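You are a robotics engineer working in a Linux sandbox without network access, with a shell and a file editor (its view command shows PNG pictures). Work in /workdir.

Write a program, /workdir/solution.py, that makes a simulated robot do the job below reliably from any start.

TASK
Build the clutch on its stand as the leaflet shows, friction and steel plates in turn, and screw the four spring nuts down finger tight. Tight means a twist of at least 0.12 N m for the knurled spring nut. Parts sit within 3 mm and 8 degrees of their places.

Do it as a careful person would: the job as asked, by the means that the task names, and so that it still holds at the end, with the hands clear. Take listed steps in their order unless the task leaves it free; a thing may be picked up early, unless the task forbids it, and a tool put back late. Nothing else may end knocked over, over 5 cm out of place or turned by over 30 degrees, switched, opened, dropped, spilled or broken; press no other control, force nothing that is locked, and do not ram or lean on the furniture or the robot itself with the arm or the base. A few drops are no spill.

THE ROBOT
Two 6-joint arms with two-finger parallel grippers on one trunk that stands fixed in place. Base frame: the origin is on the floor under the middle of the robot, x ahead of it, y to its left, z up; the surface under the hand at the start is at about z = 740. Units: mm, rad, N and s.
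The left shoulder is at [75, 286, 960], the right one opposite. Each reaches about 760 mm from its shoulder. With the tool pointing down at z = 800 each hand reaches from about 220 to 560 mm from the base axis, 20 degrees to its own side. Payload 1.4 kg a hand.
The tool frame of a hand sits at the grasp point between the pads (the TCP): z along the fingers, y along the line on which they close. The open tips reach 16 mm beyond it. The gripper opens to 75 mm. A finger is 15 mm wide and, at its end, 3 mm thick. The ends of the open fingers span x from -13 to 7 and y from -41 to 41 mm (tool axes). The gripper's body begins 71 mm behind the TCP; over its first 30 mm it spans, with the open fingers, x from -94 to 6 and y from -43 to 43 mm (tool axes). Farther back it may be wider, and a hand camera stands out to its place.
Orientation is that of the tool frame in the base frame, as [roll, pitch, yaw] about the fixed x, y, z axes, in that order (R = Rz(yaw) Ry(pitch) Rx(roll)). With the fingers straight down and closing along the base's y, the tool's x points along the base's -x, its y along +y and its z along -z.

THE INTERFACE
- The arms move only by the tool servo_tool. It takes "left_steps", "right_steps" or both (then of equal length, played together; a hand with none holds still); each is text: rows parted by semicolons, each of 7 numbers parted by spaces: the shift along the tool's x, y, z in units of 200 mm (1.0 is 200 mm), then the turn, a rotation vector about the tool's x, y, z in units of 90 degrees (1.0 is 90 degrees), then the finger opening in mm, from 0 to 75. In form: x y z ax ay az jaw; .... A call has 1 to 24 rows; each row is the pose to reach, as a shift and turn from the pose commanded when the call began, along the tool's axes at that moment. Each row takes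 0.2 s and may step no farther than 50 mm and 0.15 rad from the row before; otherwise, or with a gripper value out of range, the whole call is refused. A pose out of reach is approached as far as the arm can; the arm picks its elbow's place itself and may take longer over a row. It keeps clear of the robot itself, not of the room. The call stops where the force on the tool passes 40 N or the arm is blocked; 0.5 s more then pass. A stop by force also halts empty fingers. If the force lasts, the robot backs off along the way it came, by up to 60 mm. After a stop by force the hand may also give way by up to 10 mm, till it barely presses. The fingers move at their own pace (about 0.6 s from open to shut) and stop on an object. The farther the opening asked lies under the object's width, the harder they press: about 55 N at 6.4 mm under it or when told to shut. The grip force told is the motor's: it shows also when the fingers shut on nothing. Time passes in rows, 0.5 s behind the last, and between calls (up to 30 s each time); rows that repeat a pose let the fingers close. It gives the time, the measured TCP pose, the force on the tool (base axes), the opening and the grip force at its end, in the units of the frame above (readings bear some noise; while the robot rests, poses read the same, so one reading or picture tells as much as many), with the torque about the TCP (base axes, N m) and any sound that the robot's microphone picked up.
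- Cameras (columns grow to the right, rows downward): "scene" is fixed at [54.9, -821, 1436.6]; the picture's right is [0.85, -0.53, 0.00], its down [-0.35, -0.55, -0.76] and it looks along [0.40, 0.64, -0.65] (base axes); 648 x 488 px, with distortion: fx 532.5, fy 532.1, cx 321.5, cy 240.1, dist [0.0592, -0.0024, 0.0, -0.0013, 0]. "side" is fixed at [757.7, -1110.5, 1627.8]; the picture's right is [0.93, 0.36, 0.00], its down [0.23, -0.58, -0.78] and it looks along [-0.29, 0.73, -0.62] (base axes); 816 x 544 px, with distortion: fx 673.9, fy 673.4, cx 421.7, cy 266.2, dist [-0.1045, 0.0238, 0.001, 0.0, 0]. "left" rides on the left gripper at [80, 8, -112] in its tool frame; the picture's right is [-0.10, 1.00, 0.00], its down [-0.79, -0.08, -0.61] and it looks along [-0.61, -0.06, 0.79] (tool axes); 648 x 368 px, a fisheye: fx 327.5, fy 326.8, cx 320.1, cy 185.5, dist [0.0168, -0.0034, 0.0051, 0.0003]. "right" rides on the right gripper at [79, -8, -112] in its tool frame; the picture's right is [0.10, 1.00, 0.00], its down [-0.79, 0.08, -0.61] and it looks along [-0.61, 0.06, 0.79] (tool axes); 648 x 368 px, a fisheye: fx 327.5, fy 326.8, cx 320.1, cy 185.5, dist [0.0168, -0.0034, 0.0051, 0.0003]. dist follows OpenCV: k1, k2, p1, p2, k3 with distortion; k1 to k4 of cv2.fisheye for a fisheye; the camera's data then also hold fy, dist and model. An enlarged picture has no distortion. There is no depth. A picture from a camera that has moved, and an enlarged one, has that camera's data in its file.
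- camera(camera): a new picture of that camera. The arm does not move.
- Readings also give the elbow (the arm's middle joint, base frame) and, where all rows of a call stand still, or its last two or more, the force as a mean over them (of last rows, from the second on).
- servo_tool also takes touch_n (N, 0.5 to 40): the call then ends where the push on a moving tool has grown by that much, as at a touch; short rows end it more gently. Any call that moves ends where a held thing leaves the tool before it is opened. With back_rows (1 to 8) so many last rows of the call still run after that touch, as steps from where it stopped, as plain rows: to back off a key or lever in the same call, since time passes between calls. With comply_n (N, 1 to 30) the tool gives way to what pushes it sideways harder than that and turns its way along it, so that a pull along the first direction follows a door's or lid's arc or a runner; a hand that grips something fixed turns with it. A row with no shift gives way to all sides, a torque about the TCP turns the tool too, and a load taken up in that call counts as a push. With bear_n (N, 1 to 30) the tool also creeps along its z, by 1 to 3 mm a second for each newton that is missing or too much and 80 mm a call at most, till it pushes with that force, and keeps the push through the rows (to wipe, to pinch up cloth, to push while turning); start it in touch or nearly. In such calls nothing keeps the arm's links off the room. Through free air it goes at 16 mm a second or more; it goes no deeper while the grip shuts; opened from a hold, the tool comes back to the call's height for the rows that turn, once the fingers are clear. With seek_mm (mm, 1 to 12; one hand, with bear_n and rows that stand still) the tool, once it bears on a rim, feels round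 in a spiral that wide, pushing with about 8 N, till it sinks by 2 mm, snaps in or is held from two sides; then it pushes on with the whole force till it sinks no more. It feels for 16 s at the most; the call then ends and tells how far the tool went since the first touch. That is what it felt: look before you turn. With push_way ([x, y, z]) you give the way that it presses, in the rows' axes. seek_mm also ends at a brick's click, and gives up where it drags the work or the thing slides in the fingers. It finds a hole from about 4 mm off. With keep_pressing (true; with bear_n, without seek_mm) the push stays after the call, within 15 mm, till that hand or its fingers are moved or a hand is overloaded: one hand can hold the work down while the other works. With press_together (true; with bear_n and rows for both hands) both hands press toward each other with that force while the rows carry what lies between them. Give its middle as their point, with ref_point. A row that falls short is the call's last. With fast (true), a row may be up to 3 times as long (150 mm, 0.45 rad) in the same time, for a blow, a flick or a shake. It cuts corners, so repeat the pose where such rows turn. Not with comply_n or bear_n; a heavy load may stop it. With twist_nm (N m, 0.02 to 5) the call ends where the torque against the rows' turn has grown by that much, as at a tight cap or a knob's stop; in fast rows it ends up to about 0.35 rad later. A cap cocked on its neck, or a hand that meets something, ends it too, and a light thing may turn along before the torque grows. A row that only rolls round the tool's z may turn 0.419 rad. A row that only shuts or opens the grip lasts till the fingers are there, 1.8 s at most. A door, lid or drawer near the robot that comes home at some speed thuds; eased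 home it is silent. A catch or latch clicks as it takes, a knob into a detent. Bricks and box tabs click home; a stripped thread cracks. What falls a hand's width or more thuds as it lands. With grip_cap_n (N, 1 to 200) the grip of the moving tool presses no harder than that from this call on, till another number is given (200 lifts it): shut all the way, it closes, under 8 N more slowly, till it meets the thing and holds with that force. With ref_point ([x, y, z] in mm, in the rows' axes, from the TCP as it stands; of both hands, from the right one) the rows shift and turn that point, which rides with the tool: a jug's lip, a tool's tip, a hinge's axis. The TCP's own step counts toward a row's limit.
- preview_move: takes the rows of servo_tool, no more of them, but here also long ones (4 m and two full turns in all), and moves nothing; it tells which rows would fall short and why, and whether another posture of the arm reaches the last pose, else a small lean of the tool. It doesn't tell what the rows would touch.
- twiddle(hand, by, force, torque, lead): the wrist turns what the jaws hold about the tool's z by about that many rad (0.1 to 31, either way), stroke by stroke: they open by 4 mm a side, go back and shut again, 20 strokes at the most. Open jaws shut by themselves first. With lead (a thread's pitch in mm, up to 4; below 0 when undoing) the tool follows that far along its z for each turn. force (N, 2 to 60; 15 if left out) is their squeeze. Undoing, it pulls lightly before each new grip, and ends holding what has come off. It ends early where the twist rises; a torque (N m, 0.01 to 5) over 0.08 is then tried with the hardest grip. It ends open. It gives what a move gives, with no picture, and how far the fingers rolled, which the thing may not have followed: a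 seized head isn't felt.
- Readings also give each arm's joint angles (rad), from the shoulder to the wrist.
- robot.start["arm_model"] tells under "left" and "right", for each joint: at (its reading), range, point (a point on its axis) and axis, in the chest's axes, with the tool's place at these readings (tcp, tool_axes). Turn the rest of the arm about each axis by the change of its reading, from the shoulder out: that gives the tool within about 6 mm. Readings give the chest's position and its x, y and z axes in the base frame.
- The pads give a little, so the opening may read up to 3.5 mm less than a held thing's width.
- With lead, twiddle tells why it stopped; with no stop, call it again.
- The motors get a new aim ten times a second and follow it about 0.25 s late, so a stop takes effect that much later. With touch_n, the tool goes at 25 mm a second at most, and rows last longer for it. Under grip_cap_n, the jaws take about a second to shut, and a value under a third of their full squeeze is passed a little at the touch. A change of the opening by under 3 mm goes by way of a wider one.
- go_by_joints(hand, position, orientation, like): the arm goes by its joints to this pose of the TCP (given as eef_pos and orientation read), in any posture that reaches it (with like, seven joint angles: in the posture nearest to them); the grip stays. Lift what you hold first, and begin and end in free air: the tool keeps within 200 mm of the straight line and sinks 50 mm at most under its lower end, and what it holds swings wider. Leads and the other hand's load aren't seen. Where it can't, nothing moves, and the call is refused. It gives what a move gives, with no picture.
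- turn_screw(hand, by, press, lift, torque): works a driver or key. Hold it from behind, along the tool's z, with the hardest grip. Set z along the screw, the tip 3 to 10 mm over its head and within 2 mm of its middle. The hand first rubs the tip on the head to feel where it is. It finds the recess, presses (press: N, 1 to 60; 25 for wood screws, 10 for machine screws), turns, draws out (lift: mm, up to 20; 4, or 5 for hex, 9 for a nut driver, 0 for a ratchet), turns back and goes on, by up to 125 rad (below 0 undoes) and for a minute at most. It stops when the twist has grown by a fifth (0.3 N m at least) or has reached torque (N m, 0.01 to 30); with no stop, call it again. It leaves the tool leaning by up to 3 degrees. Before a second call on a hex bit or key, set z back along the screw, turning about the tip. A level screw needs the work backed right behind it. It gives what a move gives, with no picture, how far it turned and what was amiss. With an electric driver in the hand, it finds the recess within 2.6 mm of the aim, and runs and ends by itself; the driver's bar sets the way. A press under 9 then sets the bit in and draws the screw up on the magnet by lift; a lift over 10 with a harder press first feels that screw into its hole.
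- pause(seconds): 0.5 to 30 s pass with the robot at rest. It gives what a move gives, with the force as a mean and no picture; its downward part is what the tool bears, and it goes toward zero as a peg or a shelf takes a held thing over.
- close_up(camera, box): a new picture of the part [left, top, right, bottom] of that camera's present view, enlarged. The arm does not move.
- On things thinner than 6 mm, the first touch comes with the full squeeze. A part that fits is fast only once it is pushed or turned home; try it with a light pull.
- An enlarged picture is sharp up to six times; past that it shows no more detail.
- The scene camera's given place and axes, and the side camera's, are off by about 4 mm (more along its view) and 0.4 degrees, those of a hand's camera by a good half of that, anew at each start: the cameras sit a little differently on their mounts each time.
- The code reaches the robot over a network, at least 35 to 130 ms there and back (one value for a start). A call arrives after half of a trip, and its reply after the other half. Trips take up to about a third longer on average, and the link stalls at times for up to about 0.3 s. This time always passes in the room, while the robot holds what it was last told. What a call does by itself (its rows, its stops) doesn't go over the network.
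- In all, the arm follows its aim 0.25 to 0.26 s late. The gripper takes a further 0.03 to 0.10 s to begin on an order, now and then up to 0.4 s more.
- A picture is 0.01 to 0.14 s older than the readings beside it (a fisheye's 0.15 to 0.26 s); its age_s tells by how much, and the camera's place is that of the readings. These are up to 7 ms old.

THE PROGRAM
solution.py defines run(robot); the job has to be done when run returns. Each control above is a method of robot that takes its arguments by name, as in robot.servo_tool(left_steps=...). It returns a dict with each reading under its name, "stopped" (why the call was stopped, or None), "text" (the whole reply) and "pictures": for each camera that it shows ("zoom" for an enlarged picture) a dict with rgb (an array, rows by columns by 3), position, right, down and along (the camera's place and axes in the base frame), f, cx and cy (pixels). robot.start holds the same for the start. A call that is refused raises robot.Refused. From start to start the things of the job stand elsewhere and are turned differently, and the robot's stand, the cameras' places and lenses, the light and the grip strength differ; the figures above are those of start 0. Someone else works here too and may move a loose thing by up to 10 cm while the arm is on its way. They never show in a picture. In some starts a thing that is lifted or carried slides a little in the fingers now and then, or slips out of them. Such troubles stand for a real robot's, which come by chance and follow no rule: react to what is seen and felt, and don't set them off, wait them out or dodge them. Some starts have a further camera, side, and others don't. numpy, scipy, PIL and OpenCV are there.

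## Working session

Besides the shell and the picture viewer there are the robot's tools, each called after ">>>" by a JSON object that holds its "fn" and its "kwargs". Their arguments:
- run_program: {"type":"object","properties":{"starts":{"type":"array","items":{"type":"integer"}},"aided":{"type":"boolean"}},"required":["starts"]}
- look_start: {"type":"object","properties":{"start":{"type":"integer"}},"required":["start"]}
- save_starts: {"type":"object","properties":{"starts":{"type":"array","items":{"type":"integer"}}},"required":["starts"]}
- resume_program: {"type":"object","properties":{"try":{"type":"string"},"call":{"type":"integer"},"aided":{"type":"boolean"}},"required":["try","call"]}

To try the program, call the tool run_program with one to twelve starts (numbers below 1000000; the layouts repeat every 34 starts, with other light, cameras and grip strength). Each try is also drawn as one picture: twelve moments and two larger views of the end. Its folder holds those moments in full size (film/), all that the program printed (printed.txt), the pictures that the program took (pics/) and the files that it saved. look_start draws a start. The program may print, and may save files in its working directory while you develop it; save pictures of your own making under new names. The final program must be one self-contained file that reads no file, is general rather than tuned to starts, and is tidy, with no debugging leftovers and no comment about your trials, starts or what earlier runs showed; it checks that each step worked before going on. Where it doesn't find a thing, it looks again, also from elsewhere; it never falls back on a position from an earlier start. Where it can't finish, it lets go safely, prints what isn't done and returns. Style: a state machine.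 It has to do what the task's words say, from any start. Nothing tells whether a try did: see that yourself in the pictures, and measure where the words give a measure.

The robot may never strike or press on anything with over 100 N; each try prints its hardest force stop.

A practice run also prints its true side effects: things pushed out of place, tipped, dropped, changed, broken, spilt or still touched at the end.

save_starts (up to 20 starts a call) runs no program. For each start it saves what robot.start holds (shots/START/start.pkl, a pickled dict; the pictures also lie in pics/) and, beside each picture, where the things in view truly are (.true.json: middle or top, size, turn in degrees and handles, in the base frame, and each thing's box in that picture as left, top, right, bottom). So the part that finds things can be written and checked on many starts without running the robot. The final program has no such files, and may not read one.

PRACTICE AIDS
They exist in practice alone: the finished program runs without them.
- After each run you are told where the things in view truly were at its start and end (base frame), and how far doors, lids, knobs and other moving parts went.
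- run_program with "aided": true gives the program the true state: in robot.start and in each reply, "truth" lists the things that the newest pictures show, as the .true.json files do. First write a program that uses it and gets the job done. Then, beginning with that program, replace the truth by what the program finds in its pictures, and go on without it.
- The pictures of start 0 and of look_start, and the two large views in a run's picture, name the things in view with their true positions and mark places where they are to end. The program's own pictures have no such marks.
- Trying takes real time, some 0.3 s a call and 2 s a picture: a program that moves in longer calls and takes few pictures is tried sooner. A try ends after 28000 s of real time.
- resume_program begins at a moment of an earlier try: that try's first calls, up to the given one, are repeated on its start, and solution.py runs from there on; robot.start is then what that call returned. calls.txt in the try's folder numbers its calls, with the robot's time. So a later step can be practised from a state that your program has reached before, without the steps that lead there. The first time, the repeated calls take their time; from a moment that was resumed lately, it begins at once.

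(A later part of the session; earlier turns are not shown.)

```bash
cd /workdir; cat src/a_geometry.py src/b_shapes.py
```

```text
from copy import copy
from enum import Enum, auto

import cv2
import numpy as np
from numpy.linalg import inv, norm
from scipy.optimize import least_squares
from scipy.spatial import ConvexHull
from scipy.spatial.transform import Rotation

# ---------------------------------------------------------------------------
# Geometry. Lengths are in mm and poses are 4 x 4 matrices. The work is done in
# the stand's frame: its origin is on the shaft's axis, at the top of the red base.
# ---------------------------------------------------------------------------

DEG = np.pi / 180
EX, EY, EZ = np.eye(3)
ORIGIN = np.eye(4)


def unit(v):
    return v / np.maximum(norm(v, axis=-1, keepdims=True), 1e-12)


def rot(vector):
    return Rotation.from_rotvec(np.array(vector, float)).as_matrix()


def rotvec(R):
    return Rotation.from_matrix(np.array(R)).as_rotvec()


def pose(place=(0, 0, 0), R=np.eye(3)):
    T = np.eye(4)
    T[:3, :3], T[:3, 3] = R, place
    return T


def spin(degrees):
    return pose(R=rot(EZ * degrees * DEG))


def raised(T, height):
    return pose(EZ * height) @ T


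def turned(T, degrees, centre):
    """T turned about the upright line through centre."""
    return pose(centre) @ spin(degrees) @ pose(-centre) @ T


def carry(T, points):
    return np.asarray(points, float) @ T[:3, :3].T + T[:3, 3]


def nudged(T, step):
    """T shifted by step[:3] and turned about its own origin by step[3:]."""
    return pose(T[:3, 3] + step[:3], rot(step[3:]) @ T[:3, :3])


def step_to(A, B):
    """The step that nudges A into B."""
    return np.r_[B[:3, 3] - A[:3, 3], rotvec(B[:3, :3] @ A[:3, :3].T)]


def yaw_of(T):
    return np.arctan2(T[1, 0] - T[0, 1], T[0, 0] + T[1, 1]) / DEG


def tilt_of(T):
    return np.arccos(np.clip(T[2, 2], -1, 1)) / DEG


def wrap(angle, period=360):
    return (angle + period / 2) % period - period / 2


def hand_pose(place, yaw=0, tilt=0, lean=0):
    """Fingers down; tilt swings the tips away from the camera, about the closing line."""
    R = rot(EZ * yaw * DEG) @ rot(-EY * tilt * DEG) @ rot(EX * lean * DEG)
    return pose(place, R @ np.diag([-1.0, 1, -1]))


class Chain:
    """Kinematics of one arm, for many joint vectors at once."""

    JOINTS = [0, 1, 3, 4, 5, 6]

    def __init__(self, model, chest):
        self.zero = np.array(model["at"])[self.JOINTS]
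        self.low, self.high = np.array(model["range"])[self.JOINTS].T
        self.points = np.array(model["point"])[self.JOINTS] + chest
        self.axes = unit(np.array(model["axis"])[self.JOINTS])
        self.home = pose(np.array(model["tcp"]) + chest, rot(rotvec(np.array(model["tool_axes"]).T)))
        self.twists = np.zeros((6, 4, 4))
        for twist, axis, point in zip(self.twists, self.axes, self.points):
            twist[:3, :3] = np.cross(np.eye(3), axis)
            twist[:3, 3] = np.cross(point, axis)

    def frames(self, q):
        """Tool poses, and a point and the direction of each joint's axis."""
        turn = (np.atleast_2d(q) - self.zero)[..., None, None]
        links = np.eye(4) + np.sin(turn) * self.twists + (1 - np.cos(turn)) * (self.twists @ self.twists)
        for j in range(1, 6):
            links[:, j] = links[:, j - 1] @ links[:, j]
        points = np.einsum("njab,jb->nja", links[..., :3, :3], self.points) + links[..., :3, 3]
        axes = np.einsum("njab,jb->nja", links[..., :3, :3], self.axes)
        return links[:, 5] @ self.home, points, axes

    def tool(self, q):
        T = self.frames(q)[0]
        return T if np.ndim(q) > 1 else T[0]

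    def guess(self, targets):
        wrist = targets[:, :3, 3] - 190 * targets[:, :3, 2] - self.points[0]
        q = np.tile([0, 0.6, 1.2, 1.3, np.pi / 2, 0], (len(targets), 1))
        q[:, 0] = np.arctan2(wrist[:, 1], wrist[:, 0])
        heading = np.arctan2(-targets[:, 0, 1], targets[:, 1, 1])
        q[:, 5] = np.clip(wrap(q[:, 0] - heading, 2 * np.pi), self.low[5], self.high[5])
        return q

    def solve(self, targets, seed=None):
        """Joint vectors for the tool poses, and which of them reach their pose."""
        q = self.guess(targets) if seed is None else np.array(np.broadcast_to(seed, (len(targets), 6)))
        todo = np.arange(len(q))
        for _ in range(40):
            T, points, axes = self.frames(q[todo])
            turn = rotvec(targets[todo, :3, :3] @ T[:, :3, :3].transpose(0, 2, 1))
            error = np.c_[targets[todo, :3, 3] - T[:, :3, 3], 200 * turn]
            J = np.concatenate([np.cross(axes, T[:, None, :3, 3] - points), 200 * axes], 2)
            step = np.linalg.solve(J @ J.transpose(0, 2, 1) + 9 * np.eye(6), J @ error[..., None])[..., 0]
            step /= np.maximum(1, np.abs(step).max(1, keepdims=True) / 0.35)
            q[todo] = np.clip(q[todo] + step, self.low, self.high)
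            todo = todo[np.abs(error).max(1) > 0.02]
            if not len(todo):
                break
        reached = np.ones(len(q), bool)
        reached[todo] = False
        return q, reached


# ---------------------------------------------------------------------------
# Shapes: what each thing looks like, as rings and convex blocks about its z.
# ---------------------------------------------------------------------------

def ring(inner, outer, bottom, top, x=0, y=0):
    return x, y, inner, outer, bottom, top


def tube(inner, outer, bottom, top, chamfer, countersink):
    """Two rings that make one with its outer and inner rims broken."""
    low = max(chamfer, countersink)
    return [ring(inner, outer, bottom + low, top - low), ring(inner + countersink, outer - chamfer, bottom, top)]


def block(*layers):
    """Corners of a convex block from its rectangles (z, x from, x to, half width in y)."""
    return np.array([(x, y, z) for z, x0, x1, w in layers for x in (x0, x1) for y in (-w, w)], float)


def cuboid(x, y, half_x, half_y, bottom, top):
    return block(*[(z, x - half_x, x + half_x, half_y) for z in (bottom, top)]) + y * EY


def around(count, corners, first=0):
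    return [carry(spin(first + 360 * k / count), corners) for k in range(count)]


class Shape:
    """Gives the edges that an eye sees of a solid, and tells what the solid hides."""

    SKIN = 0.15

    def __init__(self, rings=(), blocks=(), circles=(), lines=(), spacing=2.0):
        self.rings, self.spacing = np.array(rings, float).reshape(-1, 6), spacing
        circles, lines, faces = list(circles), list(lines), []
        for x, y, inner, outer, bottom, top in self.rings:
            circles += [(x, y, r, z) for r in (inner, outer) if r for z in (bottom, top)]
        for corners in blocks:
            hull = ConvexHull(corners)
            faces.append(np.unique(hull.equations.round(5), axis=0))
            for i, j in np.ndindex(hull.neighbors.shape):
                k = hull.neighbors[i, j]
                if k > i and hull.equations[i, :3] @ hull.equations[k, :3] < 0.97:
                    lines.append(corners[np.delete(hull.simplices[i], j)])
        most = max(map(len, faces), default=1)
        self.faces = np.array([np.resize(f, (most, 4)) for f in faces]).reshape(-1, most, 4)
        pieces = [self.circle(*c) for c in circles] + [self.line(*ends) for ends in lines]
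        self.creases = np.vstack(pieces)

    def circle(self, x, y, radius, z):
        a = np.linspace(0, 2 * np.pi, int(2 * np.pi * radius / self.spacing) + 4, endpoint=False)
        c, s, o = np.cos(a), np.sin(a), 0 * a
        return np.c_[x + radius * c, y + radius * s, z + o, -s, c, o]

    def line(self, a, b):
        a, b = np.array(a, float), np.array(b, float)
        count = int(round(norm(b - a) / self.spacing))
        along = (np.arange(count)[:, None] + 0.5) / max(count, 1)
        return np.c_[a + along * (b - a), np.tile(unit(b - a), (count, 1))]

    def edges(self, eye):
        """Points and tangents of the edges in view of the eye, in the shape's frame."""
        pieces = [self.creases]
        for x, y, _, radius, bottom, top in self.rings:
            dx, dy = eye[:2] - (x, y)
            if np.hypot(dx, dy) > 1.05 * radius:
                for side in (-1, 1):
                    a = np.arctan2(dy, dx) + side * np.arccos(radius / np.hypot(dx, dy))
                    foot = x + radius * np.cos(a), y + radius * np.sin(a)
                    pieces.append(self.line((*foot, bottom), (*foot, top)))
        edges = np.vstack(pieces)
        edges = edges[~self.hides(eye, edges[:, :3])]
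        return edges[:, :3], edges[:, 3:]

    def hides(self, eye, points, skin=SKIN):
        """Which points the solid, shrunk by skin, hides from the eye."""
        way = eye - points + 1e-7
        x, y, inner, outer, bottom, top = self.rings.T[..., None]
        px, py, flat = points[:, 0] - x, points[:, 1] - y, (way[:, :2] ** 2).sum(1)
        nearest = -(px * way[:, 0] + py * way[:, 1]) / flat
        miss = px ** 2 + py ** 2 - nearest ** 2 * flat
        wall = np.sqrt(np.maximum((outer - skin) ** 2 - miss, 0) / flat)
        bore = np.sqrt(np.maximum((inner > 0) * (inner + skin) ** 2 - miss, 0) / flat)
        a, b = (bottom + skin - points[:, 2]) / way[:, 2], (top - skin - points[:, 2]) / way[:, 2]
        enter = np.maximum(np.maximum(np.minimum(a, b), nearest - wall), 0)
        leave = np.minimum(np.minimum(np.maximum(a, b), nearest + wall), 1)
        hidden = ((leave > enter) & ((enter < nearest - bore) | (leave > nearest + bore))).any(0)
        if len(self.faces):
            rate = self.faces[..., :3] @ way.T
            cross = -(self.faces[..., :3] @ points.T + self.faces[..., 3:] + skin) / rate
            enter = np.where(rate < 0, cross, 0).max(1)
            hidden |= (np.where(rate > 0, cross, 1).min(1) > np.maximum(enter, 0)).any(0)
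        return hidden


def finger_shape():
    """The finger on the tool's +y side as the hand camera sees it, with its pad at y = 0."""
    layers = [(15.5, -2.25, 6, 2.55), (13, -7.25, 6.5, 2.75), (0, -19, 6.5, 5), (-12, -25.5, 6.5, 7),
              (-30, -38.5, 6.5, 14.5), (-48, -50.5, 6.5, 22)]
    corners = [np.array([(x, y, z) for x in (x0, x1) for y in (0, t)], float) for z, x0, x1, t in layers]
    pairs = list(zip(corners, corners[1:]))
    shape = Shape(blocks=[np.vstack(pair) for pair in pairs], spacing=1)
    lines = [(a[3], b[3]) for a, b in pairs] + [(a[0], b[0]) for a, b in pairs[:4]]
    lines += [corners[0][ends] for ends in ([2, 3], [0, 2], [0, 1])]
    shape.creases = np.vstack([shape.line(*ends) for ends in lines])
    return shape


def basket_shape():
    def half(side):
        layers = (8.1, 0, 0), (26.5, 0, 0), (29, 2.5, 1.5)
        return np.array([(x, side * y, z) for z, cut, thin in layers for x, y in (
            (51.4 + thin, 0), (55.15, 0), (49.7 + thin + cut / 5, 13.4 - cut), (53.15 + cut / 5, 14.1 - cut))])
    rivets = [(33.1 * np.cos(a), 33.1 * np.sin(a), 4, 8.6) for a in np.arange(8) * np.pi / 4]
    return Shape([ring(13.5, 58.8, 0, 5.3), ring(13.5, 16, 5.3, 18.3), ring(16, 54.9, 5.3, 8.1)],
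                 around(8, half(1), 22.5) + around(8, half(-1), 22.5), rivets, spacing=2.5)


def hub_shape():
    posts = [ring(0, *size, *post) for post in POSTS for size in ((4.5, 16.5, 40.75), (3, 42.25, 52.25))]
    teeth = around(12, block((3.75, 33, 38.3, 3.75), (14.75, 33, 38.3, 3.75), (18.5, 33, 35, 0.3)))
    square = around(4, [(6.5, -6.5, 16.5), (6.5, 6.5, 16.5)])
    return Shape([ring(0, 49.75, 0, 3.75), ring(32, 34, 3.75, 18.5), ring(0, 32, 3.75, 16.5)] + posts,
                 teeth, lines=square, spacing=2.5)


def pressure_plate_shape():
    return Shape([ring(9, 49.2, 0, 7), ring(14.9, 17.4, 7, 16.9), ring(9, 14.9, 7, 12.1)],
                 around(4, block((7, 30.1, 46.4, 1.25), (8.2, 30.1, 46.4, 1.25))),
                 [(*post, 5.3, 7) for post in POSTS])


class Kind:
    """A sort of part. Its origin is the middle of its underside.

    period: the turn in degrees after which it looks alike, 0 if it is round.
    grip: its width between the pads, the height of the pinch, and how far the fingertips
    reach below the pinch. bulk: rings that enclose it.
    """

    def __init__(self, name, shape, period, grip, bulk=None):
        self.name, self.shape, self.period = name, shape, period
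        self.width, self.pinch, self.reach = grip
        self.bulk = shape.rings * (1, 1, 0, 1, 1, 1) if bulk is None else np.array(bulk, float)
        self.radius, self.height = self.bulk[:, 3].max(), self.bulk[:, 5].max()
        self.large = self.radius > 30
        self.grain = 1 if self.large else 0.5
        a = np.arange(16) * np.pi / 8
        self.skin = np.vstack([np.c_[x + r * np.cos(a), y + r * np.sin(a), z + 0 * a]
                               for x, y, _, r, *ends in self.bulk[:3] for z in np.linspace(*ends, 2 if self.large else 5)])


POSTS = [(18.75, 18.75), (18.75, -18.75), (-18.75, 18.75), (-18.75, -18.75)]
PITCH = 1  # of the studs on the hub's posts
FINGER = finger_shape()
PALM = Shape(blocks=[block((-100, -94, 10, 75), (-53, -94, 10, 75))])
SHELF = 0, 0, 157, 432, 784, 850  # the robot's own shelf, on which its arms stand, in its base frame
TRUNK = Shape(blocks=[cuboid(*SHELF)], spacing=100)
STAND = Shape(
    [ring(0, 20.8, 0, 10), ring(0, 8.4, 10, 29.7)],
    [block((-12, -60.65, 60.65, 60.65), (0, -59.85, 59.85, 59.85)),
     block((29.7, -5.9, 5.9, 5.9), (38.6, -5.9, 5.9, 5.9), (42.5, -3.1, 3.1, 3.1))],
    spacing=3)

# The stand's board, with the rails, pegs and block that are made to hold the parts.
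BOARD_TOP, TABLE_TOP, RAIL_TOP = -16, -26, -9.5
BOARD = -65.5, 0, 161, 440, TABLE_TOP, BOARD_TOP
BLOCK = -188, -112.5, 14.5, 14.5, BOARD_TOP, -3
RAILS = [(x, y + side, 51, 3.2, BOARD_TOP, RAIL_TOP) for side in (-26, 26)
         for x, y in ((14.5, 215), (14.5, 360), (-142.5, 360), (14.5, -360), (-142.5, -360))]
PEGS = [ring(0, 4, BOARD_TOP, RAIL_TOP, -120, y) for y in (-66.5, -22, 22, 66.5)]
PEDESTAL = ring(0, 14, BOARD_TOP, -9, -187.5, 112.5)
TRAY = Shape(PEGS, [cuboid(*box) for box in [BOARD, BLOCK] + RAILS], [(*BLOCK[:2], 6, BLOCK[5])], spacing=3)

BUSH = Kind("bush", Shape(tube(8.9, 12.06, 0, 18.1, 1, 0.7), spacing=1), 0, (24, 11, 6))
BASKET = Kind("basket", basket_shape(), 45, (32, 15, 4.5),
              [ring(0, 58.5, 0, 6.5), ring(0, 16, 0, 18.3), ring(51, 55.2, 0, 29)])
WASHER = Kind("thrust washer", Shape([ring(9, 16, 0, 1.9)], spacing=1), 0, (32, 1, 4))
HUB = Kind("hub", hub_shape(), 90, (62, 34, 9),
           [ring(0, 49.75, 0, 3.75), ring(0, 38.3, 0, 18.5)]
           + [ring(0, radius, 0, top, *post) for post in POSTS for radius, top in ((4.5, 41), (3, 52.5))])
FRICTION_PLATE = Kind(
    "friction plate", Shape([ring(39.8, 49.5, 0, 3)], around(8, block((0.7, 48.5, 54.9, 6), (2.5, 48.5, 54.9, 6)))),
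    45, (9.75, 1.5, 4.5), [ring(39.8, 55, 0, 3)])
STEEL_PLATE = Kind(
    "steel plate", Shape([ring(39.4, 49.4, 0, 1.6)], around(12, block((0, 36.2, 39.7, 4.7), (1.6, 36.2, 39.7, 4.7)), 15)),
    30, (13.2, 0.8, 4.2), [ring(36.3, 49.5, 0, 2)])
PRESSURE_PLATE = Kind("pressure plate", pressure_plate_shape(), 90, (35, 14.5, 4.5),
                      [ring(0, 49.5, 0, 6), ring(0, 17.5, 0, 17)])
BEARING = Kind(
    "release bearing",
    Shape(tube(6.05, 14, 0, 8, 0.35, 0.4), circles=[(0, 0, r, z) for r in (8.25, 12) for z in (0, 8)], spacing=1),
    0, (28, 6, 3.5))
SPRING = Kind("spring", Shape([ring(5.45, 7.3, 0.7, 19.3)], spacing=0.8), 0, (14.6, 10.5, 5.5), [ring(0, 7.3, 0, 20)])
NUT = Kind("spring nut", Shape(tube(2.6, 8, 0, 11.8, 0.6, 0.6), spacing=0.8), 0, (16, 7.5, 5))
PIN = Kind("lifter pin", Shape([ring(0, 5.65, 0, 10.2), ring(0, 9, 10.2, 18.3)], spacing=0.8), 0, (18, 15, 4))
PLATES = FRICTION_PLATE, STEEL_PLATE


def alone(shape):
    return [(shape, ORIGIN)]


def fingers(opening):
    side = pose(EY * opening / 2)
    return [(FINGER, side), (FINGER, np.diag([1.0, -1, 1, 1]) @ side)]
```

```bash
cd /workdir; cat src/g_plan.py
```

```text
# ---------------------------------------------------------------------------
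# Planning: the leaflet's steps, how to take hold of a part, and where to bring it.
# ---------------------------------------------------------------------------

class Step:
    """One part to fit, with the heights of its underside.

    seat: where it belongs. gate: where it meets the rim that it has to pass, if it is held
    till then. release: the range in which to let it go. within: how well to aim, in mm.
    mate: the part whose place and turn it has to follow.
    """

    def __init__(self, kind, seat, gate, release, within, mate=None):
        self.kind, self.seat, self.gate, self.release, self.within, self.mate = kind, seat, gate, release, within, mate

    def datum(self, room):
        T = next((part.T for part in room.fitted(self.mate)), ORIGIN)
        return pose((*T[:2, 3], self.seat)) @ spin(yaw_of(T))

    def places(self, room):
        """The places that are free for the part, in the datum's frame."""
        if self.kind not in (SPRING, NUT):
            return [ORIGIN]
        places = [pose((*post, 0)) for post in POSTS]
        return [T for T in places
                if all(norm((self.datum(room) @ T - part.T)[:2, 3]) > 12 for part in room.fitted(self.kind))]


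STEPS = [
    Step(BUSH, 10, 39, (11.5, 20), 0.8),
    Step(BASKET, 10, 28.5, (11.5, 15), 1.5),
    Step(WASHER, 28.2, 39, (31.5, 36), 1.2),
    Step(HUB, 19.3, 39, (21, 25), 1.2),
    Step(FRICTION_PLATE, 22.8, None, (39.5, 47), 1.0, BASKET),
    Step(STEEL_PLATE, 25.6, None, (39.5, 47), 1.0, HUB),
    Step(FRICTION_PLATE, 27.3, None, (39.5, 47), 1.0, BASKET),
    Step(STEEL_PLATE, 30.1, None, (39.5, 47), 1.0, HUB),
    Step(FRICTION_PLATE, 32, None, (39.5, 47), 1.0, BASKET),
    Step(PRESSURE_PLATE, 35, 71.8, (55, 66), 1.2, HUB),
    Step(BEARING, 47.2, 52, (49.5, 53.5), 0.7, PRESSURE_PLATE),
    *[Step(SPRING, 42, 71.8, (44, 58), 1.3, HUB)] * 4,
    *[Step(NUT, 60.5, 71.8, (67, 67), 0.7, HUB)] * 4,
    Step(PIN, 45, 55.2, (46, 52), 0.6, BEARING),
]

TILTS = -25, -12, 0, 15, 30, 45
APPROACH = 16   # how high over the clutch a part is brought in
GAP = 5.5       # between each open finger and the part that it is about to take
LET_GO = 2.5    # between each finger and a part that it has fitted
WIDE_GAP = 8    # between each finger and a part that it has set down
RIGHTING = {BUSH: 28, SPRING: 20, NUT: 28, BEARING: 35, WASHER: 35, PIN: 8}  # let go at this tilt, it still stands up


class Grasp:
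    """A tool pose in a part's frame, the part's width between the pads, and what speaks against it."""

    def __init__(self, local, width, gap, handicap):
        self.local, self.width, self.handicap = local, width, handicap
        self.opening = min(75, width + 2 * gap)


class Plan:
    """Which arm takes which part, and how. spot is the tool pose that sets it down, if it isn't to be fitted yet."""

    def __init__(self, rating, arm, part, grasp=None, spot=None):
        self.rating, self.arm, self.part, self.grasp, self.spot = rating, arm, part, grasp, spot


def hand_tilt(T):
    return np.arctan2(-T[..., 2, 0], -T[..., 2, 2]) / DEG


def hand_yaw(T):
    return np.arctan2(-T[..., 0, 1], T[..., 1, 1]) / DEG


def pinches(part, cramped):
    """Where a part can be pinched as it lies: the point, the hand's yaw, the width, the reach and the skew."""
    kind, yaw, tilt = part.kind, yaw_of(part.T), tilt_of(part.T)
    if kind in PLATES:
        rims = [(0, 39.8, 54.9), (22.5, 39.8, 49.5)] if kind is FRICTION_PLATE else [(15, 36.2, 49.4), (0, 39.4, 49.4)]
        return [(carry(part.T @ spin(a), ((inner + outer) / 2, 0, kind.pinch)), yaw + a + turn, outer - inner, kind.reach, 0)
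                for first, inner, outer in rims for a in np.arange(first, 360, kind.period) for turn in (-90, 90)]
    point = carry(part.T, EZ * kind.pinch) if part.upright or kind is PIN else part.middle
    if part.upright or tilt > 165:
        yaws = np.arange(0, 360, 7.5 if cramped else 15)
        if kind is HUB or kind is PRESSURE_PLATE and not cramped:
            yaws = yaw + np.arange(45 * (kind is HUB), 360, 90)
        return [(point, a, kind.width, kind.reach if part.upright else 2, 0) for a in yaws]
    found = [(point, part.heading + turn + skew, kind.width, 5, abs(skew))
             for turn in (0, 180) for skew in (0, -14, 14, -28, 28)[:5 if cramped else 1]]
    if abs(tilt - 90) < 20:
        found += [(part.middle, part.heading + turn, kind.height, 5, 0) for turn in (-90, 90)]
    return found


def grasps(part, cramped):
    """The ways to take a part; where it is cramped, also shallower, off centre or with less of a gap."""
    kind, ways, tilts = part.kind, [(0, 0, GAP)], TILTS
    if cramped:
        tall = kind.height - kind.pinch + kind.reach > 9 if part.upright else abs(tilt_of(part.T) - 90) > 25
        ways = [(up, along, gap) for up in (0, 2.5, 6)[:2 + tall] for along in (0, -3, 3)[:1 if kind.large else 3]
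                for gap in (GAP, 3.5)]
        tilts += (38, 50)
    back, found = inv(part.T), []
    for point, yaw, width, reach, skew in pinches(part, cramped):
        level = carry(spin(yaw), EX)
        for tilt in tilts:
            tool = hand_pose(point, yaw, tilt) @ pose(-pinch_point(tilt, reach))
            found += [Grasp(back @ pose(up * EZ + along * level) @ tool, width, gap + skew / 14,
                            skew / 5 + (up + abs(along)) / 2) for up, along, gap in ways]
    return found


def rate(room, arm, poses, opening, floor=-np.inf):
    """How good each tool pose is: by clearance, reach to spare and an easy posture. Below 0 it won't do."""
    poses = np.array(poses)
    opening = np.broadcast_to(opening, len(poses))
    spare, space = arm.solve(poses)[1], np.full(len(poses), -10.0)
    for jaw in set(opening[spare > 0]):
        some = (spare > 0) & (opening == jaw)
        space[some] = room.space(poses[some], hand_points(jaw), floor)
    askew = np.abs(wrap(hand_yaw(poses) - arm.bearing(poses[0, :3, 3]))) / 60 + np.abs(hand_tilt(poses) - 15) / 25
    return np.where(space > 0, 5 + 2.5 * np.minimum(space, 4) + np.minimum(spare, 12) / 4 - askew, space - 1)


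def rated_grasps(room, arm, part, cramped):
    """The grasps that the arm can make: (rating, tool pose, grasp)."""
    ways = grasps(part, cramped)
    tools = part.T @ np.array([grasp.local for grasp in ways])
    floor = floor_at(part.middle) if part.kind is WASHER else support(part.kind, part.middle, not part.upright)
    ratings = rate(room, arm, tools, [grasp.opening for grasp in ways], floor)
    return [(rating - grasp.handicap, tool, grasp) for rating, tool, grasp in zip(ratings, tools, ways) if rating > 0]


def hemmed_in(arms, room, part):
    """Whether the clutch, once it is built, will be in the way of taking the part."""
    later = copy(room)
    later.loose = []
    later.built = [Part(step.kind, raised(place, step.seat)) for step in set(STEPS) for place in step.places(Room())]
    return all(rating < 13 for arm in arms for rating, _, _ in rated_grasps(later, arm, part, False))


def best_place(room, arm, step, hold, width, favourite=None):
    """The place and turn, in the datum's frame, at which the arm best fits a part that it holds so; and its rating."""
    turns = np.arange(0, 360, 15 if step.kind is BASKET else step.kind.period or 15)
    places = np.array([place @ spin(turn) for place in step.places(room) for turn in turns])
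    tools = raised(step.datum(room), step.release[1] - step.seat) @ places @ inv(hold)
    rating = rate(room, arm, tools, width + 2 * LET_GO)
    rating[arm.solve(raised(tools, room.top + APPROACH - step.release[1]))[1] < 0] = -10
    best = np.argmax(rating + [4 * np.array_equal(place, favourite) * (merit > 0) for place, merit in zip(places, rating)])
    return places[best], rating[best]


def free_spots(room, arm, builder, part):
    """Clear places on the board that both arms reach, with ratings; the best few."""
    grid = np.array([(x, y, BOARD_TOP + 2.0) for x in range(-195, 70, 15) for y in range(-405, 410, 15)])
    room_for = part.kind.radius + (4 if part.kind.large else 16)
    a = np.arange(12) * np.pi / 6
    disc = np.vstack([np.c_[r * np.cos(a), r * np.sin(a), 0 * a] for r in np.linspace(3, room_for, 4)])
    space = np.minimum(room.clearance(grid[:, None] + disc, BOARD_TOP), -beside(BOARD, grid) - room_for)
    free = (space > 4) & ((grid[:, 0] < -60) | (norm(grid, axis=1) > 140))
    grid, rating = grid[free], np.minimum(space[free], 20) / 5
    if not len(grid):
        return []
    top, tilts = EZ * 70, np.array([0, 15, 30, 45])
    reached = builder.solve([hand_pose(top, builder.bearing(top), tilt) for tilt in tilts])[1] > 5 - tilts / 4.4
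    for hand, tilt in ((builder, tilts[reached.argmax()]), (arm, 45)):
        poses = np.array([hand_pose(point + 15 * EZ, hand.bearing(point), tilt) for point in grid])
        spare = np.minimum(hand.solve(poses)[1], room.space(poses, HAND_BODY))
        rating += np.where(spare > 0, np.minimum(spare, 15) / 4, -20)
    rating -= norm(grid - part.middle, axis=1) / 120
    spots = []
    for k in np.argsort(-rating):
        if rating[k] > -8 and len(spots) < 6 and all(norm(grid[k] - point) > 50 for point, _ in spots):
            spots.append((grid[k] - 2 * EZ, rating[k]))
    return spots


def best_spot(room, arm, spots, part, hold, width):
    """The tool pose that best sets down a part held so, and its rating.

    It is best left standing. One that lies may also be laid along the arm, to be stood up from there.
    """
    kind, poses, bonuses = part.kind, [], []
    for tilt in [hand_tilt(part.T @ inv(hold))] if kind.large else [*range(-30, 48, 5), 48]:
        tool = hand_pose((0, 0, 0), 0, tilt)
        T = tool @ hold
        lean = Part(kind, T).lean
        if lean < RIGHTING.get(kind, 5):
            bonus, yaws = np.full(7, 6 - 2.5 * lean / RIGHTING.get(kind, 5)), np.linspace(-90, 90, 7)
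        elif 66 < lean < 116 and not part.upright:
            turns = np.array([160, 180, 200] + [-20, 0, 20] * (kind is not PIN) + [115, 245, 90, 270])
            bonus, yaws = -2 - abs(lean - 88) / 10 - abs(wrap(turns, 180)) / 15, turns - Part(kind, T).heading
        else:
            continue
        bottom = carry(T, kind.skin)[:, 2].min()
        drop = max(0.0, bottom - carry(tool, hand_points(0))[:, 2].min())
        foot = np.r_[Part(kind, T).middle[:2], bottom - drop]
        for point, rating in spots if drop < 4.5 else ():
            poses += [pose(point) @ spin(arm.bearing(point) + yaw) @ pose(-foot) @ tool for yaw in yaws]
            bonuses += list(bonus + rating / 2 - drop / 3)
    if not poses:
        return None, -np.inf
    rating = rate(room, arm, poses, width + 2 * WIDE_GAP, BOARD_TOP)
    rating = np.where(rating > 0, rating / 2 + bonuses, -np.inf)
    return poses[rating.argmax()], rating.max()


def any_spot(room, arm, spots, part, hold):
    """A tool pose that sets down a part held so, however it then comes to lie."""
    for point, _ in spots:
        for tilt in (hand_tilt(part.T @ inv(hold)), 15, 30, 0):
            tool = hand_pose(point, arm.bearing(point), tilt)
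            bottom = carry(tool, np.vstack([hand_points(0), carry(hold, part.kind.skin)]))[:, 2].min()
            tool = pose(np.r_[(point - Part(part.kind, tool @ hold).middle)[:2], point[2] - bottom]) @ tool
            if rate(room, arm, [tool], 40, BOARD_TOP)[0] > 0:
                return tool
    raise Unreachable("there is no place to set the %s down" % part.kind.name)


def shortlist(room, arm, part, cramped, misses):
    """The best grasp of each sort, best first. Grasps like those that went wrong count for less."""
    def like(tool, other):
        return norm((tool - other)[:3, 3]) < 15 and abs(wrap(hand_yaw(tool) - hand_yaw(other), 180)) < 25

    rated = [(rating - 4 * sum(hand is arm and like(tool, other) for hand, other in misses), tool, grasp)
             for rating, tool, grasp in rated_grasps(room, arm, part, cramped)]
    sorts = {}
    for rating, tool, grasp in sorted(rated, key=lambda entry: -entry[0]):
        side = round(grasp.local[:3, 3] @ grasp.local[:3, 1] / 45) if part.upright else round(hand_yaw(tool) / 45)
        sorts.setdefault((round(hand_tilt(tool)), grasp.width, side), (rating, grasp))
    return list(sorts.values())


def make_plan(room, arm, builder, step, part, misses):
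    """The best that the arm can do with the part: fit it in this step, or else bring it to where that is easier."""
    best, spots = Plan(-np.inf, arm, part), None
    for cramped in (False, True):
        choices = shortlist(room, arm, part, cramped, misses)
        for rating, grasp in choices if part.upright and part.kind is step.kind else ():
            if rating + 10 > best.rating:
                placing = best_place(room, arm, step, inv(grasp.local), grasp.width)[1]
                if placing > 0 and min(rating, placing + 3) + 10 > best.rating:
                    best = Plan(min(rating, placing + 3) + 10, arm, part, grasp)
        for rating, grasp in choices[:14] if best.rating < 19 else ():
            spots = free_spots(room, arm, builder, part) if spots is None else spots
            spot, setting = best_spot(room, arm, spots, part, inv(grasp.local), grasp.width)
            if 0.6 * rating + 0.5 * setting > best.rating:
                best = Plan(0.6 * rating + 0.5 * setting, arm, part, grasp, spot)
        if best.grasp and choices and choices[0][0] > 13:
            break
    return best


def nut_pose(post, yaw, tilt):
    """The tool pose whose pads cover a nut over all of its way down the stud at post."""
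    return hand_pose((*post[:2], 69), yaw, tilt) @ pose(-pinch_point(tilt, 5))


def sweep(room, arm, post, tilt):
    """The first and the last yaw of the longest clockwise turn that the hand can make about a nut."""
    yaws = arm.bearing(post) + np.arange(75, -76, -7.5)
    poses = np.array([nut_pose(post, yaw, tilt) for yaw in yaws])
    good = (rate(room, arm, poses, NUT.width + 9) > 9) & (arm.solve(raised(poses, APPROACH))[1] > 2)
    runs = [(a, b) for a in range(len(yaws)) for b in range(a, len(yaws)) if good[a:b + 1].all()]
    return yaws[list(max(runs, key=lambda run: run[1] - run[0], default=(10, 10)))]


def find_placed(view, step, seat):
    """The part that was let go over its seat, at whatever height it has come to rest.

    A picture tells a small part's distance poorly, so that is taken from the line that it is to sit on.
    """
    kind, fits = step.kind, [Fit(seat)]
    for height in np.arange(0, (step.gate or step.release[0]) - step.seat + 5, 5):
        fit = locate(view, alone(kind.shape), raised(seat, height), [3, 3, 3, 3, 3, 4], 5,
                     (-4, 0, 4) if kind.period else (0,), tries=3)
        if not kind.large:
            sight = unit(Part(kind, fit.T).middle - view.eye[:3, 3])
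            slide = (seat[:2, 3] - Part(kind, fit.T).middle[:2]) @ sight[:2] / (sight[:2] @ sight[:2])
            fit.T = pose(np.clip(slide, -4, 4) * sight) @ fit.T
        if fit.T[2, 3] > step.seat - 2.5:
            fits.append(fit)
    return best_of(fits)


def sits(step, seat, T, unscrewed):
    """Whether a part at T is in its seat; or on its way there, if it is a nut that is yet to be screwed down."""
    high = step.gate - 1.5 if unscrewed else step.seat + 2.5
    return norm((T - seat)[:2, 3]) < 2.5 and T[2, 3] < high and tilt_of(T) < (6 if step.kind.large else 9)
```

```bash
cd /workdir; cat src/h_rig.py src/i_hand.py
```

```text
# ---------------------------------------------------------------------------
# The two arms in the room: getting about, and learning how the arms sit.
# ---------------------------------------------------------------------------

class Rig:
    """One arm works while the other is parked at its side."""

    SIGHT = np.array([-np.sin(22 * DEG), 0, np.cos(22 * DEG)])  # the camera's clearest way past the fingertips
    PARKING = {"left": hand_pose((250, 420, 1010), 30), "right": hand_pose((200, -560, 1000), -60)}

    def __init__(self, robot):
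        self.robot = robot
        self.arms = self.right, self.left = Arm(robot, "right"), Arm(robot, "left")
        self.arm = self.right
        self.room = Room()
        self.room.trunk = self.arm.calibrated
        self.held = self.hold = None  # the part in the hand, and its pose in the tool's frame
        self.sightings = []

    @property
    def builder(self):
        return min(self.arms, key=lambda arm: norm(arm.span(np.zeros(3))))

    def points(self, jaw=None):
        """Points on the hand and on what it holds."""
        points = hand_points(max(jaw or 0, self.arm.opening))
        return np.vstack([points, carry(self.hold, self.held.kind.skin)]) if self.held else points

    def go(self, goal, jaw=None):
        self.arm.rush(self.room.route(self.arm, goal, self.points(jaw)), jaw)

    def park(self):
        self.arm.frame = self.arm.calibrated
        self.go(self.arm.frame @ self.PARKING[self.arm.side])

    def use(self, arm):
        if arm is not self.arm:
            self.park()
            self.arm = arm

    def first_clear(self, poses, jaw=None, needed=10, point=None):
        """The first of the poses that is in reach and clear of the room; if may be, with the point in sight."""
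        clear = []
        for T in np.array(poses)[self.arm.solve(poses)[1] > 0]:
            if self.room.space(T, self.points(jaw))[0] > needed:
                if point is None or self.room.in_sight((T @ self.arm.mount)[:3, 3], point):
                    return T
                clear.append(T)
        if not clear:
            raise Unreachable("no clear pose is within reach")
        return clear[0]

    def over(self, tool, height, jaw=None, needed=6, point=None):
        """A clear pose about that high over the tool pose, drawn back as far as reach demands."""
        back = carry(spin(self.arm.bearing(tool[:3, 3])), -EX)
        poses = [pose(height * more * (EZ + share * back)) @ tool
                 for more in (1, 1.4, 0.7) for share in (0, 0.3, -0.3, 0.6, 1)]
        return self.first_clear(poses, jaw, needed, point)

    def face(self, point, distance, yaw=None, tilt=5, jaw=None):
        """Brings the camera to look at a point from that far, about as yaw and tilt say."""
        self.arm.frame = self.arm.calibrated
        bearing = self.arm.bearing(point)
        yaw = bearing if yaw is None else yaw
        turns = wrap(bearing - yaw) * np.array([0, 0.3, 0.6, 1, 1, 1, 1, 1]) + [0, 0, 0, 0, -35, 35, -70, 70]
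        stances = [(far, turn, more) for far in (1, 1.15, 0.88, 1.35) for turn in turns
                   for more in (0, 10, -10, 20, -20, 30, -30, 40) if -30 < tilt + more < 50]
        stances.sort(key=lambda stance: 6 * abs(stance[0] - 1) + abs(stance[1]) / 45 + abs(stance[2]) / 20)
        poses = [hand_pose(point, yaw + turn, tilt + more) @ pose(-self.arm.mount[:3, 3] - far * distance * self.SIGHT)
                 for far, turn, more in stances]
        self.go(self.first_clear(poses, jaw, 12, point), jaw)

    def home(self, view, body, pivot, doubt, span, grain=0.8, least=0.2):
        """Corrects where the arm is thought to be, by a body in view whose place is known."""
        correction, fit = register(view, body, pivot, doubt, span, grain, least)
        self.arm.frame = correction @ self.arm.frame
        return fit.match > least

    def find_stand(self):
        """Looks over the bench for the stand's red base, and moves the frame of the work to it."""
        for x, y in ((0, 0), (0, -220), (0, 220), (-150, -110), (-150, 110), (140, 0)):
            self.face(np.array([x, y, 0.0]), 380)
            view = self.arm.look()
            red = view.rgb[..., 0] > 1.55 * view.rgb[..., 1:].max(2) + 5
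            _, _, boxes, centres = cv2.connectedComponentsWithStats(red.astype(np.uint8))
            for k in np.argsort(-boxes[1:, 4])[:2] + 1:
                guess = pose(view.at_height(centres[k], 0)[0])
                fit = locate(view, alone(STAND), guess, [30, 30, 12, 6, 6, 20], 30, range(-40, 50, 10), 2.5, 8)
                if fit.match > 0.3 and fit.count > 150:
                    frame = inv(pose(fit.T[:3, 3]) @ spin(wrap(yaw_of(fit.T), 90))) @ self.arm.frame
                    for arm in self.arms:
                        arm.frame = arm.calibrated = self.room.trunk = frame
                    return
        raise Trouble("the stand is not to be seen")

    def calibrate(self):
        """Views the stand from several postures, to learn how far the arm's links lie from their readings."""
        arm, origin = self.arm, np.zeros(3)
        stances = (0, 10, 0), (-35, 20, 10), (35, 20, -10), (0, -10, 0), (-50, 0, -15), (50, 0, 15), (0, 35, 0)
        for yaw, tilt, lean in stances:
            poses = np.array([hand_pose(origin, arm.bearing(origin) + yaw * k, tilt + more, lean * k) @ pose((x, 0, -z))
                              for more in (0, 10, 20) for k in (1, 0.6) for x, z in ((40, 135), (60, 190))])
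            q, spare = arm.solve(poses)
            if spare.max() > 0:
                arm.rush([q[np.argmax(spare > 0)]])
                view = arm.look(10 * EZ, 125 if self.sighted(arm) < 2 else 100)
                rough = scan(view, alone(STAND), [spin(a) for a in (-6, 0, 6)], 70, 3, 2)[:3]
                fit = best_of(refine(view, alone(STAND), guess.T, guess.T, [20, 20, 20, 5, 5, 5],
                                     (24, 16, 10, 6, 3, 2, 2)) for guess in rough or [Fit(ORIGIN)])
                if fit.match > 0.3:
                    self.sightings.append((arm, arm.links, inv(view.eye) @ fit.T, origin, 1))
                    self.adjust()
        if self.sighted(arm) < 2:
            raise Trouble("the %s camera does not see the stand well" % arm.side)

    def sighted(self, arm):
        return sum(sighting[0] is arm for sighting in self.sightings)

    def adjust(self):
        """Chooses the arms' errors and the stand's place so that all sightings of the bench agree.

        A sighting is an arm, its link angles, the stand's pose as its camera saw it, the point
        that was looked at, and a weight.
        """
        def frames(x):
            return [inv(pose(x[18:21]) @ spin(x[21])) @ pose(shift) for shift in (x[6:9], x[15:18])]

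        def residuals(x):
            errors = [x[:18] / np.tile([1, 1, 1, 4, 4, 4, 3, 3, 3], 2)]
            for arm, frame, offsets in zip(self.arms, frames(x), (x[:6], x[9:15])):
                for hand, links, seen, pivot, weight in self.sightings:
                    if hand is arm:
                        T = frame @ arm.chain.tool(links + offsets * DEG) @ arm.mount @ seen @ pose(pivot)
                        errors.append(weight * step_to(pose(pivot), T) / np.repeat([2, 0.4 * DEG], 3))
            return np.concatenate(errors)

        stand = inv(self.room.trunk)
        first = np.r_[self.right.offsets / DEG, 0, 0, 0, self.left.offsets / DEG, 0, 0, 0, stand[:3, 3], yaw_of(stand)]
        x = least_squares(residuals, first, loss="soft_l1", x_scale=1.0).x
        for arm, frame, offsets in zip(self.arms, frames(x), (x[:6], x[9:15])):
            arm.offsets, arm.frame, arm.calibrated = offsets * DEG, frame, frame
        self.room.trunk = inv(pose(x[18:21]) @ spin(x[21]))


# ---------------------------------------------------------------------------
# Handiwork: taking a part, setting it down, bringing it into its place, and turning a nut.
# ---------------------------------------------------------------------------

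class Fitter(Rig):
    LIGHT_GRIP = NUT.width - 2.5  # the pads slip on a nut that has come home
    CLEAR_OF_NUT = NUT.width + 9
    TWIST = 0.2                   # N m, well over what counts as tight

    def __init__(self, robot):
        super().__init__(robot)
        self.width = 0  # of the held part, between the pads

    def home_on_part(self, part, doubt, span):
        """Whether the part is seen where it is thought to be, or can't be seen from here at all."""
        view = self.arm.look(part.middle, part.kind.radius + span + 4)
        eye, middle = carry(inv(self.arm.frame), [view.eye[:3, 3], part.middle])
        if TRUNK.hides(eye, middle[None])[0]:
            return True
        view.neighbours = self.room.fixture
        return self.home(view, [(part.kind.shape, part.T)], part.middle, doubt, span, part.kind.grain)

    def take(self, part, grasp):
        """Closes in on the part by eye, grips it and lifts it."""
        arm, tool = self.arm, part.T @ grasp.local
        vantage = self.over(tool, 75 if part.kind.large else 45, grasp.opening, point=part.middle)
        self.go(vantage, grasp.opening)
        arm.settle(vantage, tries=1)
        if not self.home_on_part(part, part.doubt(10, 4, 1, 6), 15):
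            raise Trouble("the %s is not where it was" % part.kind.name)
        tips = carry(tool, hand_points(0))[:, 2].min()
        hover = raised(tool, np.clip(part.skin[:, 2].max() + 4 - tips, 7, 14))
        for _ in range(3):
            arm.settle(hover, (1.5, 2), tries=2)
            if not self.home_on_part(part, part.doubt(3, 2, 1, 3), 5):
                raise Trouble("the %s has moved" % part.kind.name)
            if norm((arm.tool - hover)[:2, 3]) < 2.5:
                break
        arm.settle(arm.poised(tool, 4), (1.5, 1.5), tries=2)
        if arm.sink(tool[2, 3]) > 6.5:
            raise Trouble("the fingers do not get down beside the %s" % part.kind.name)
        arm.grip(max(0, grasp.width - 10))
        if not grasp.width - 4.5 < arm.opening < grasp.width + 4:
            arm.grip(grasp.opening)
            raise Trouble("the fingers missed the %s" % part.kind.name)
        if not part.upright:
            part.T = turned(part.T, wrap(hand_yaw(tool) - part.heading, 90), part.middle)
        self.room.loose.remove(part)
        self.held, self.hold, self.width = part, inv(arm.tool) @ part.T, grasp.width
        lifted = self.over(tool, 45, needed=-5)
        arm.rush(arm.line(lifted, 2))
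        arm.glide(lifted)
        arm.sag = (arm.angles_for([lifted])[0] - arm.links) * part.kind.large
        self.see_hold()

    def holding(self):
        return self.held is not None and self.arm.opening > self.width - 5 and self.arm.squeeze > 8

    def see_hold(self):
        """Measures how the part sits between the fingers."""
        arm, kind = self.arm, self.held.kind
        if not self.holding():
            raise Trouble("the %s has slipped out" % kind.name)
        self.held.T = arm.tool @ self.hold
        view, body = arm.look(self.held.middle, kind.radius + 14), alone(kind.shape)
        lean = 1.5 if self.held.upright else 4
        fit = locate(view, body, self.held.T, self.held.doubt(3, 3, lean, 4), 4, grain=kind.grain)
        if fit.match < 0.3:
            swings = [arm.tool @ pose(R=rot(EY * a * DEG)) @ self.hold for a in range(-24, 25, 8)]
            slid = best_of(locate(view, body, T, self.held.doubt(8, 3, 5, 5), 12, grain=kind.grain) for T in swings)
            fit = slid if slid.match > 1.25 * fit.match else fit
        if fit.match < 0.15:
            raise Trouble("the %s is not to be seen in the hand" % kind.name)
        self.held.T, self.hold = fit.T, inv(arm.tool) @ fit.T

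    def has_slid(self, view):
        """Whether the picture shows the held part elsewhere than it was."""
        if not self.holding():
            return True
        body, T = alone(self.held.kind.shape), self.arm.tool @ self.hold
        view.blockers = []
        stays = refine(view, body, T, T, [0.3] * 6, (2, 2))
        moves = locate(view, body, T, self.held.doubt(3, 1, 2, 2), 5, tries=2)
        return moves.match > 1.3 * stays.match and norm(np.subtract(*view.project([T[:3, 3], moves.T[:3, 3]]))) > 4

    def let_go(self, gap):
        self.arm.grip(self.width + 2 * gap)
        self.held, self.arm.sag = None, np.zeros(6)

    def withdraw(self):
        """Raises the hand straight out from among the parts."""
        arm = self.arm
        lowest = carry(arm.tool, self.points())[:, 2].min()
        clear = self.room.top + 8 if norm(arm.tool[:2, 3]) < 110 else Room.CRUISE
        if lowest < clear:
            arm.glide(self.over(arm.tool, clear - lowest, needed=-20))

    def set_down(self, spot):
        """Lowers the held part onto the board at the tool pose spot, and leaves it there."""
        arm, part = self.arm, self.held
        above = self.over(spot, 30)
        self.go(above)
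        arm.settle(above, tries=1)
        arm.settle(arm.poised(spot, 8), (3, 2), tries=2)
        arm.dip(6)
        while arm.tool[2, 3] > spot[2, 3] - 10 and arm.dip(3, False) > 1.2:
            pass
        arm.ease()
        part.T = arm.tool @ self.hold
        self.let_go(WIDE_GAP)
        if part.lean < 45:
            part.T = pose((*part.middle[:2], BOARD_TOP)) @ spin(yaw_of(part.T))
        self.room.loose.append(part)
        self.withdraw()

    def see_clutch(self, doubt=(1.5, 1.5, 1, 0.3, 0.3, 0.1), radius=70):
        """A picture of the clutch, by which the arm learns where it is."""
        view = self.arm.look(EZ * min(self.room.top - 15, 45), radius)
        if self.held:
            view.blockers.append((self.held.kind.shape, self.arm.tool @ self.hold))
        body = self.room.assembly + [(part.kind.shape, part.T) for part in self.room.loose if part.on_stand]
        for span in (2 * doubt[0], 30):
            if self.home(view, body, 25 * EZ, doubt, span, least=0.13):
                return view
        raise Trouble("the clutch is not to be seen")

    def see_site(self, mate=None):
        """A first picture of the clutch on arriving, which also tells how the basket and the mate now sit."""
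        view = self.see_clutch((5, 5, 4, 1, 1, 0.1), 85)
        for kind in (BASKET, HUB, PRESSURE_PLATE, BEARING):
            if kind in (BASKET, mate) and self.room.fitted(kind):
                self.see_play(view, kind)
        return view

    def see_play(self, view, kind):
        """Finds how a built part has shifted and turned within its play. What rides on the hub goes with it."""
        built = self.room.built
        body = [part for part in built if part.kind is kind or kind is HUB and part.kind is NUT]
        others = [part for part in built if part not in body] + [part for part in self.room.loose if part.on_stand]
        view.neighbours = alone(STAND) + [(part.kind.shape, part.T) for part in others]
        T = body[0].T
        shapes = [(part.kind.shape, inv(T) @ part.T) for part in body]
        turns = {BASKET: range(-21, 22, 3), BEARING: [0]}.get(kind, range(-6, 7, 3))
        starts = [fit.T for fit in scan(view, shapes, [T @ spin(turn) for turn in turns], 1, 0.8)[:2]] + [T]
        fit = best_of(refine(view, shapes, start, pose(T[:3, 3], start[:3, :3]), [0.5, 0.5, 0.1, 0.05, 0.05, 3],
                             (6, 4, 2.5, 2)) for start in starts)
        view.neighbours = []
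        if fit.match > 0.2 and fit.count > 30:
            shift = pose((*fit.T[:2, 3], T[2, 3])) @ spin(yaw_of(fit.T)) @ inv(T)
            riders = {BASKET: [FRICTION_PLATE], HUB: [STEEL_PLATE, PRESSURE_PLATE, SPRING]}.get(kind, [])
            for part in built:
                if part in body or part.kind in riders:
                    part.T = shift @ part.T

    def held_at(self):
        """Where the held part is now, after a look at the clutch and at the part."""
        if self.has_slid(self.see_clutch()):
            self.see_hold()
        return self.arm.tool @ self.hold

    def line_up(self, goal, within, drop):
        """Hovers so that a dip of the shoulder, by about drop, will bring the held part to the pose goal."""
        arm, aims, strayed = self.arm, [], False
        arm.settle(arm.poised(goal @ inv(self.hold), drop), (1, 1.5), tries=2)
        for attempt in range(14):
            hold, height = self.hold, self.held_at()[2, 3] - goal[2, 3]
            miss = norm((arm.tool_at(arm.nodded(arm.links, -height * bool(drop))) @ self.hold - goal)[:2, 3])
            if miss < within * max(1, 0.5 + attempt / 8) and -2.5 < height - drop < 3 + drop:
                return
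            aims = aims[-2:] * (hold is self.hold) + [arm.nodded(arm.angles_for([goal @ inv(self.hold)])[0], drop)]
            target = arm.tool_at(np.mean(aims, axis=0))
            if strayed and miss > 2.5:
                arm.settle(raised(target, 10), (1.2, 2), tries=4)
            strayed = miss > 2.5 and not strayed
            arm.settle(target, tries=1, gain=0.35)
        raise Trouble("the %s does not come to rest over its place" % self.held.kind.name)

    def enter(self, step, seat, release, twist):
        """Brings the held part past the rim at its gate, down to the height release.

        Where it lands on the rim, it is tried a little to each side.
        """
        arm, past = self.arm, max(step.gate - 3.5, release + 2.5)
        for aside in ((0, 0), (1.3, 0), (-1.3, 0), (0, 1.3), (0, -1.3), (2.4, 0), (-2.4, 0)):
            gate = pose(carry(spin(hand_yaw(arm.tool)), (*aside, step.gate - step.seat))) @ seat
            self.line_up(gate, step.within, 3.5)
            down = raised(gate, release - step.gate) @ inv(self.hold)
            arm.sink(down[2, 3] + max(step.gate - 6 - release, -1))
            if twist:
                arm.move(arm.arc(down, gate[:3, 3], -twist, 8)[1:])
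            if release + 2.5 < self.held_at()[2, 3] < past:
                down = raised(gate, release - step.gate) @ inv(self.hold)
                if arm.glide(down, pace=4)[2] > 3:
                    arm.sink(down[2, 3])
            arm.ease()
            height = (arm.tool @ self.hold)[2, 3]
            if height < min(past, step.release[1] + 2.5):
                return
            arm.glide(raised(arm.tool, step.gate + 5 - height))
        raise Trouble("the %s does not go in" % step.kind.name)

    def straddle(self, nut, yaw, tilt):
        """Lowers the open fingers about a nut on its stud. Tells where the stud is."""
        arm, hub = self.arm, self.room.fitted(HUB)[0]
        on_hub = inv(hub.T) @ nut.T
        above = self.over(nut_pose(nut.middle, yaw, tilt), 30, self.CLEAR_OF_NUT)
        self.go(above, self.CLEAR_OF_NUT)
        arm.settle(above, tries=1)
        self.see_site(HUB)
        nut.T = hub.T @ on_hub
        tool = nut_pose(nut.middle, yaw, tilt)
        arm.settle(raised(tool, 16), (1.5, 2), tries=2)
        self.see_clutch()
        if norm(arm.settle(tool, (1.2, 1.5), tries=3)) > 5:
            raise Trouble("the fingers do not get down beside the nut")
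        return nut.T[:3, 3]

    def stroke(self, start, post, angle, jaw, pace, **options):
        """Swings the open hand back to start, grips the nut and turns it clockwise. Tells why it stopped, if it did."""
        arm = self.arm
        behind = wrap(hand_yaw(start) - hand_yaw(arm.tool))
        back, forth = arm.arc(turned(start, -behind, post), post, behind, 17), arm.arc(start, post, -angle, pace)
        rest = (back[-1] + forth[0]) / 2
        arm.move([arm.aim] + back[1:] + [rest, rest], [self.CLEAR_OF_NUT] * (len(back) + 1) + [jaw], fast=True)
        if abs(arm.opening - NUT.width) > 3.5 and jaw < NUT.width - 5:
            raise Trouble("the fingers missed the nut")
        return arm.send(forth[1:] + forth[-1:], **options)
```

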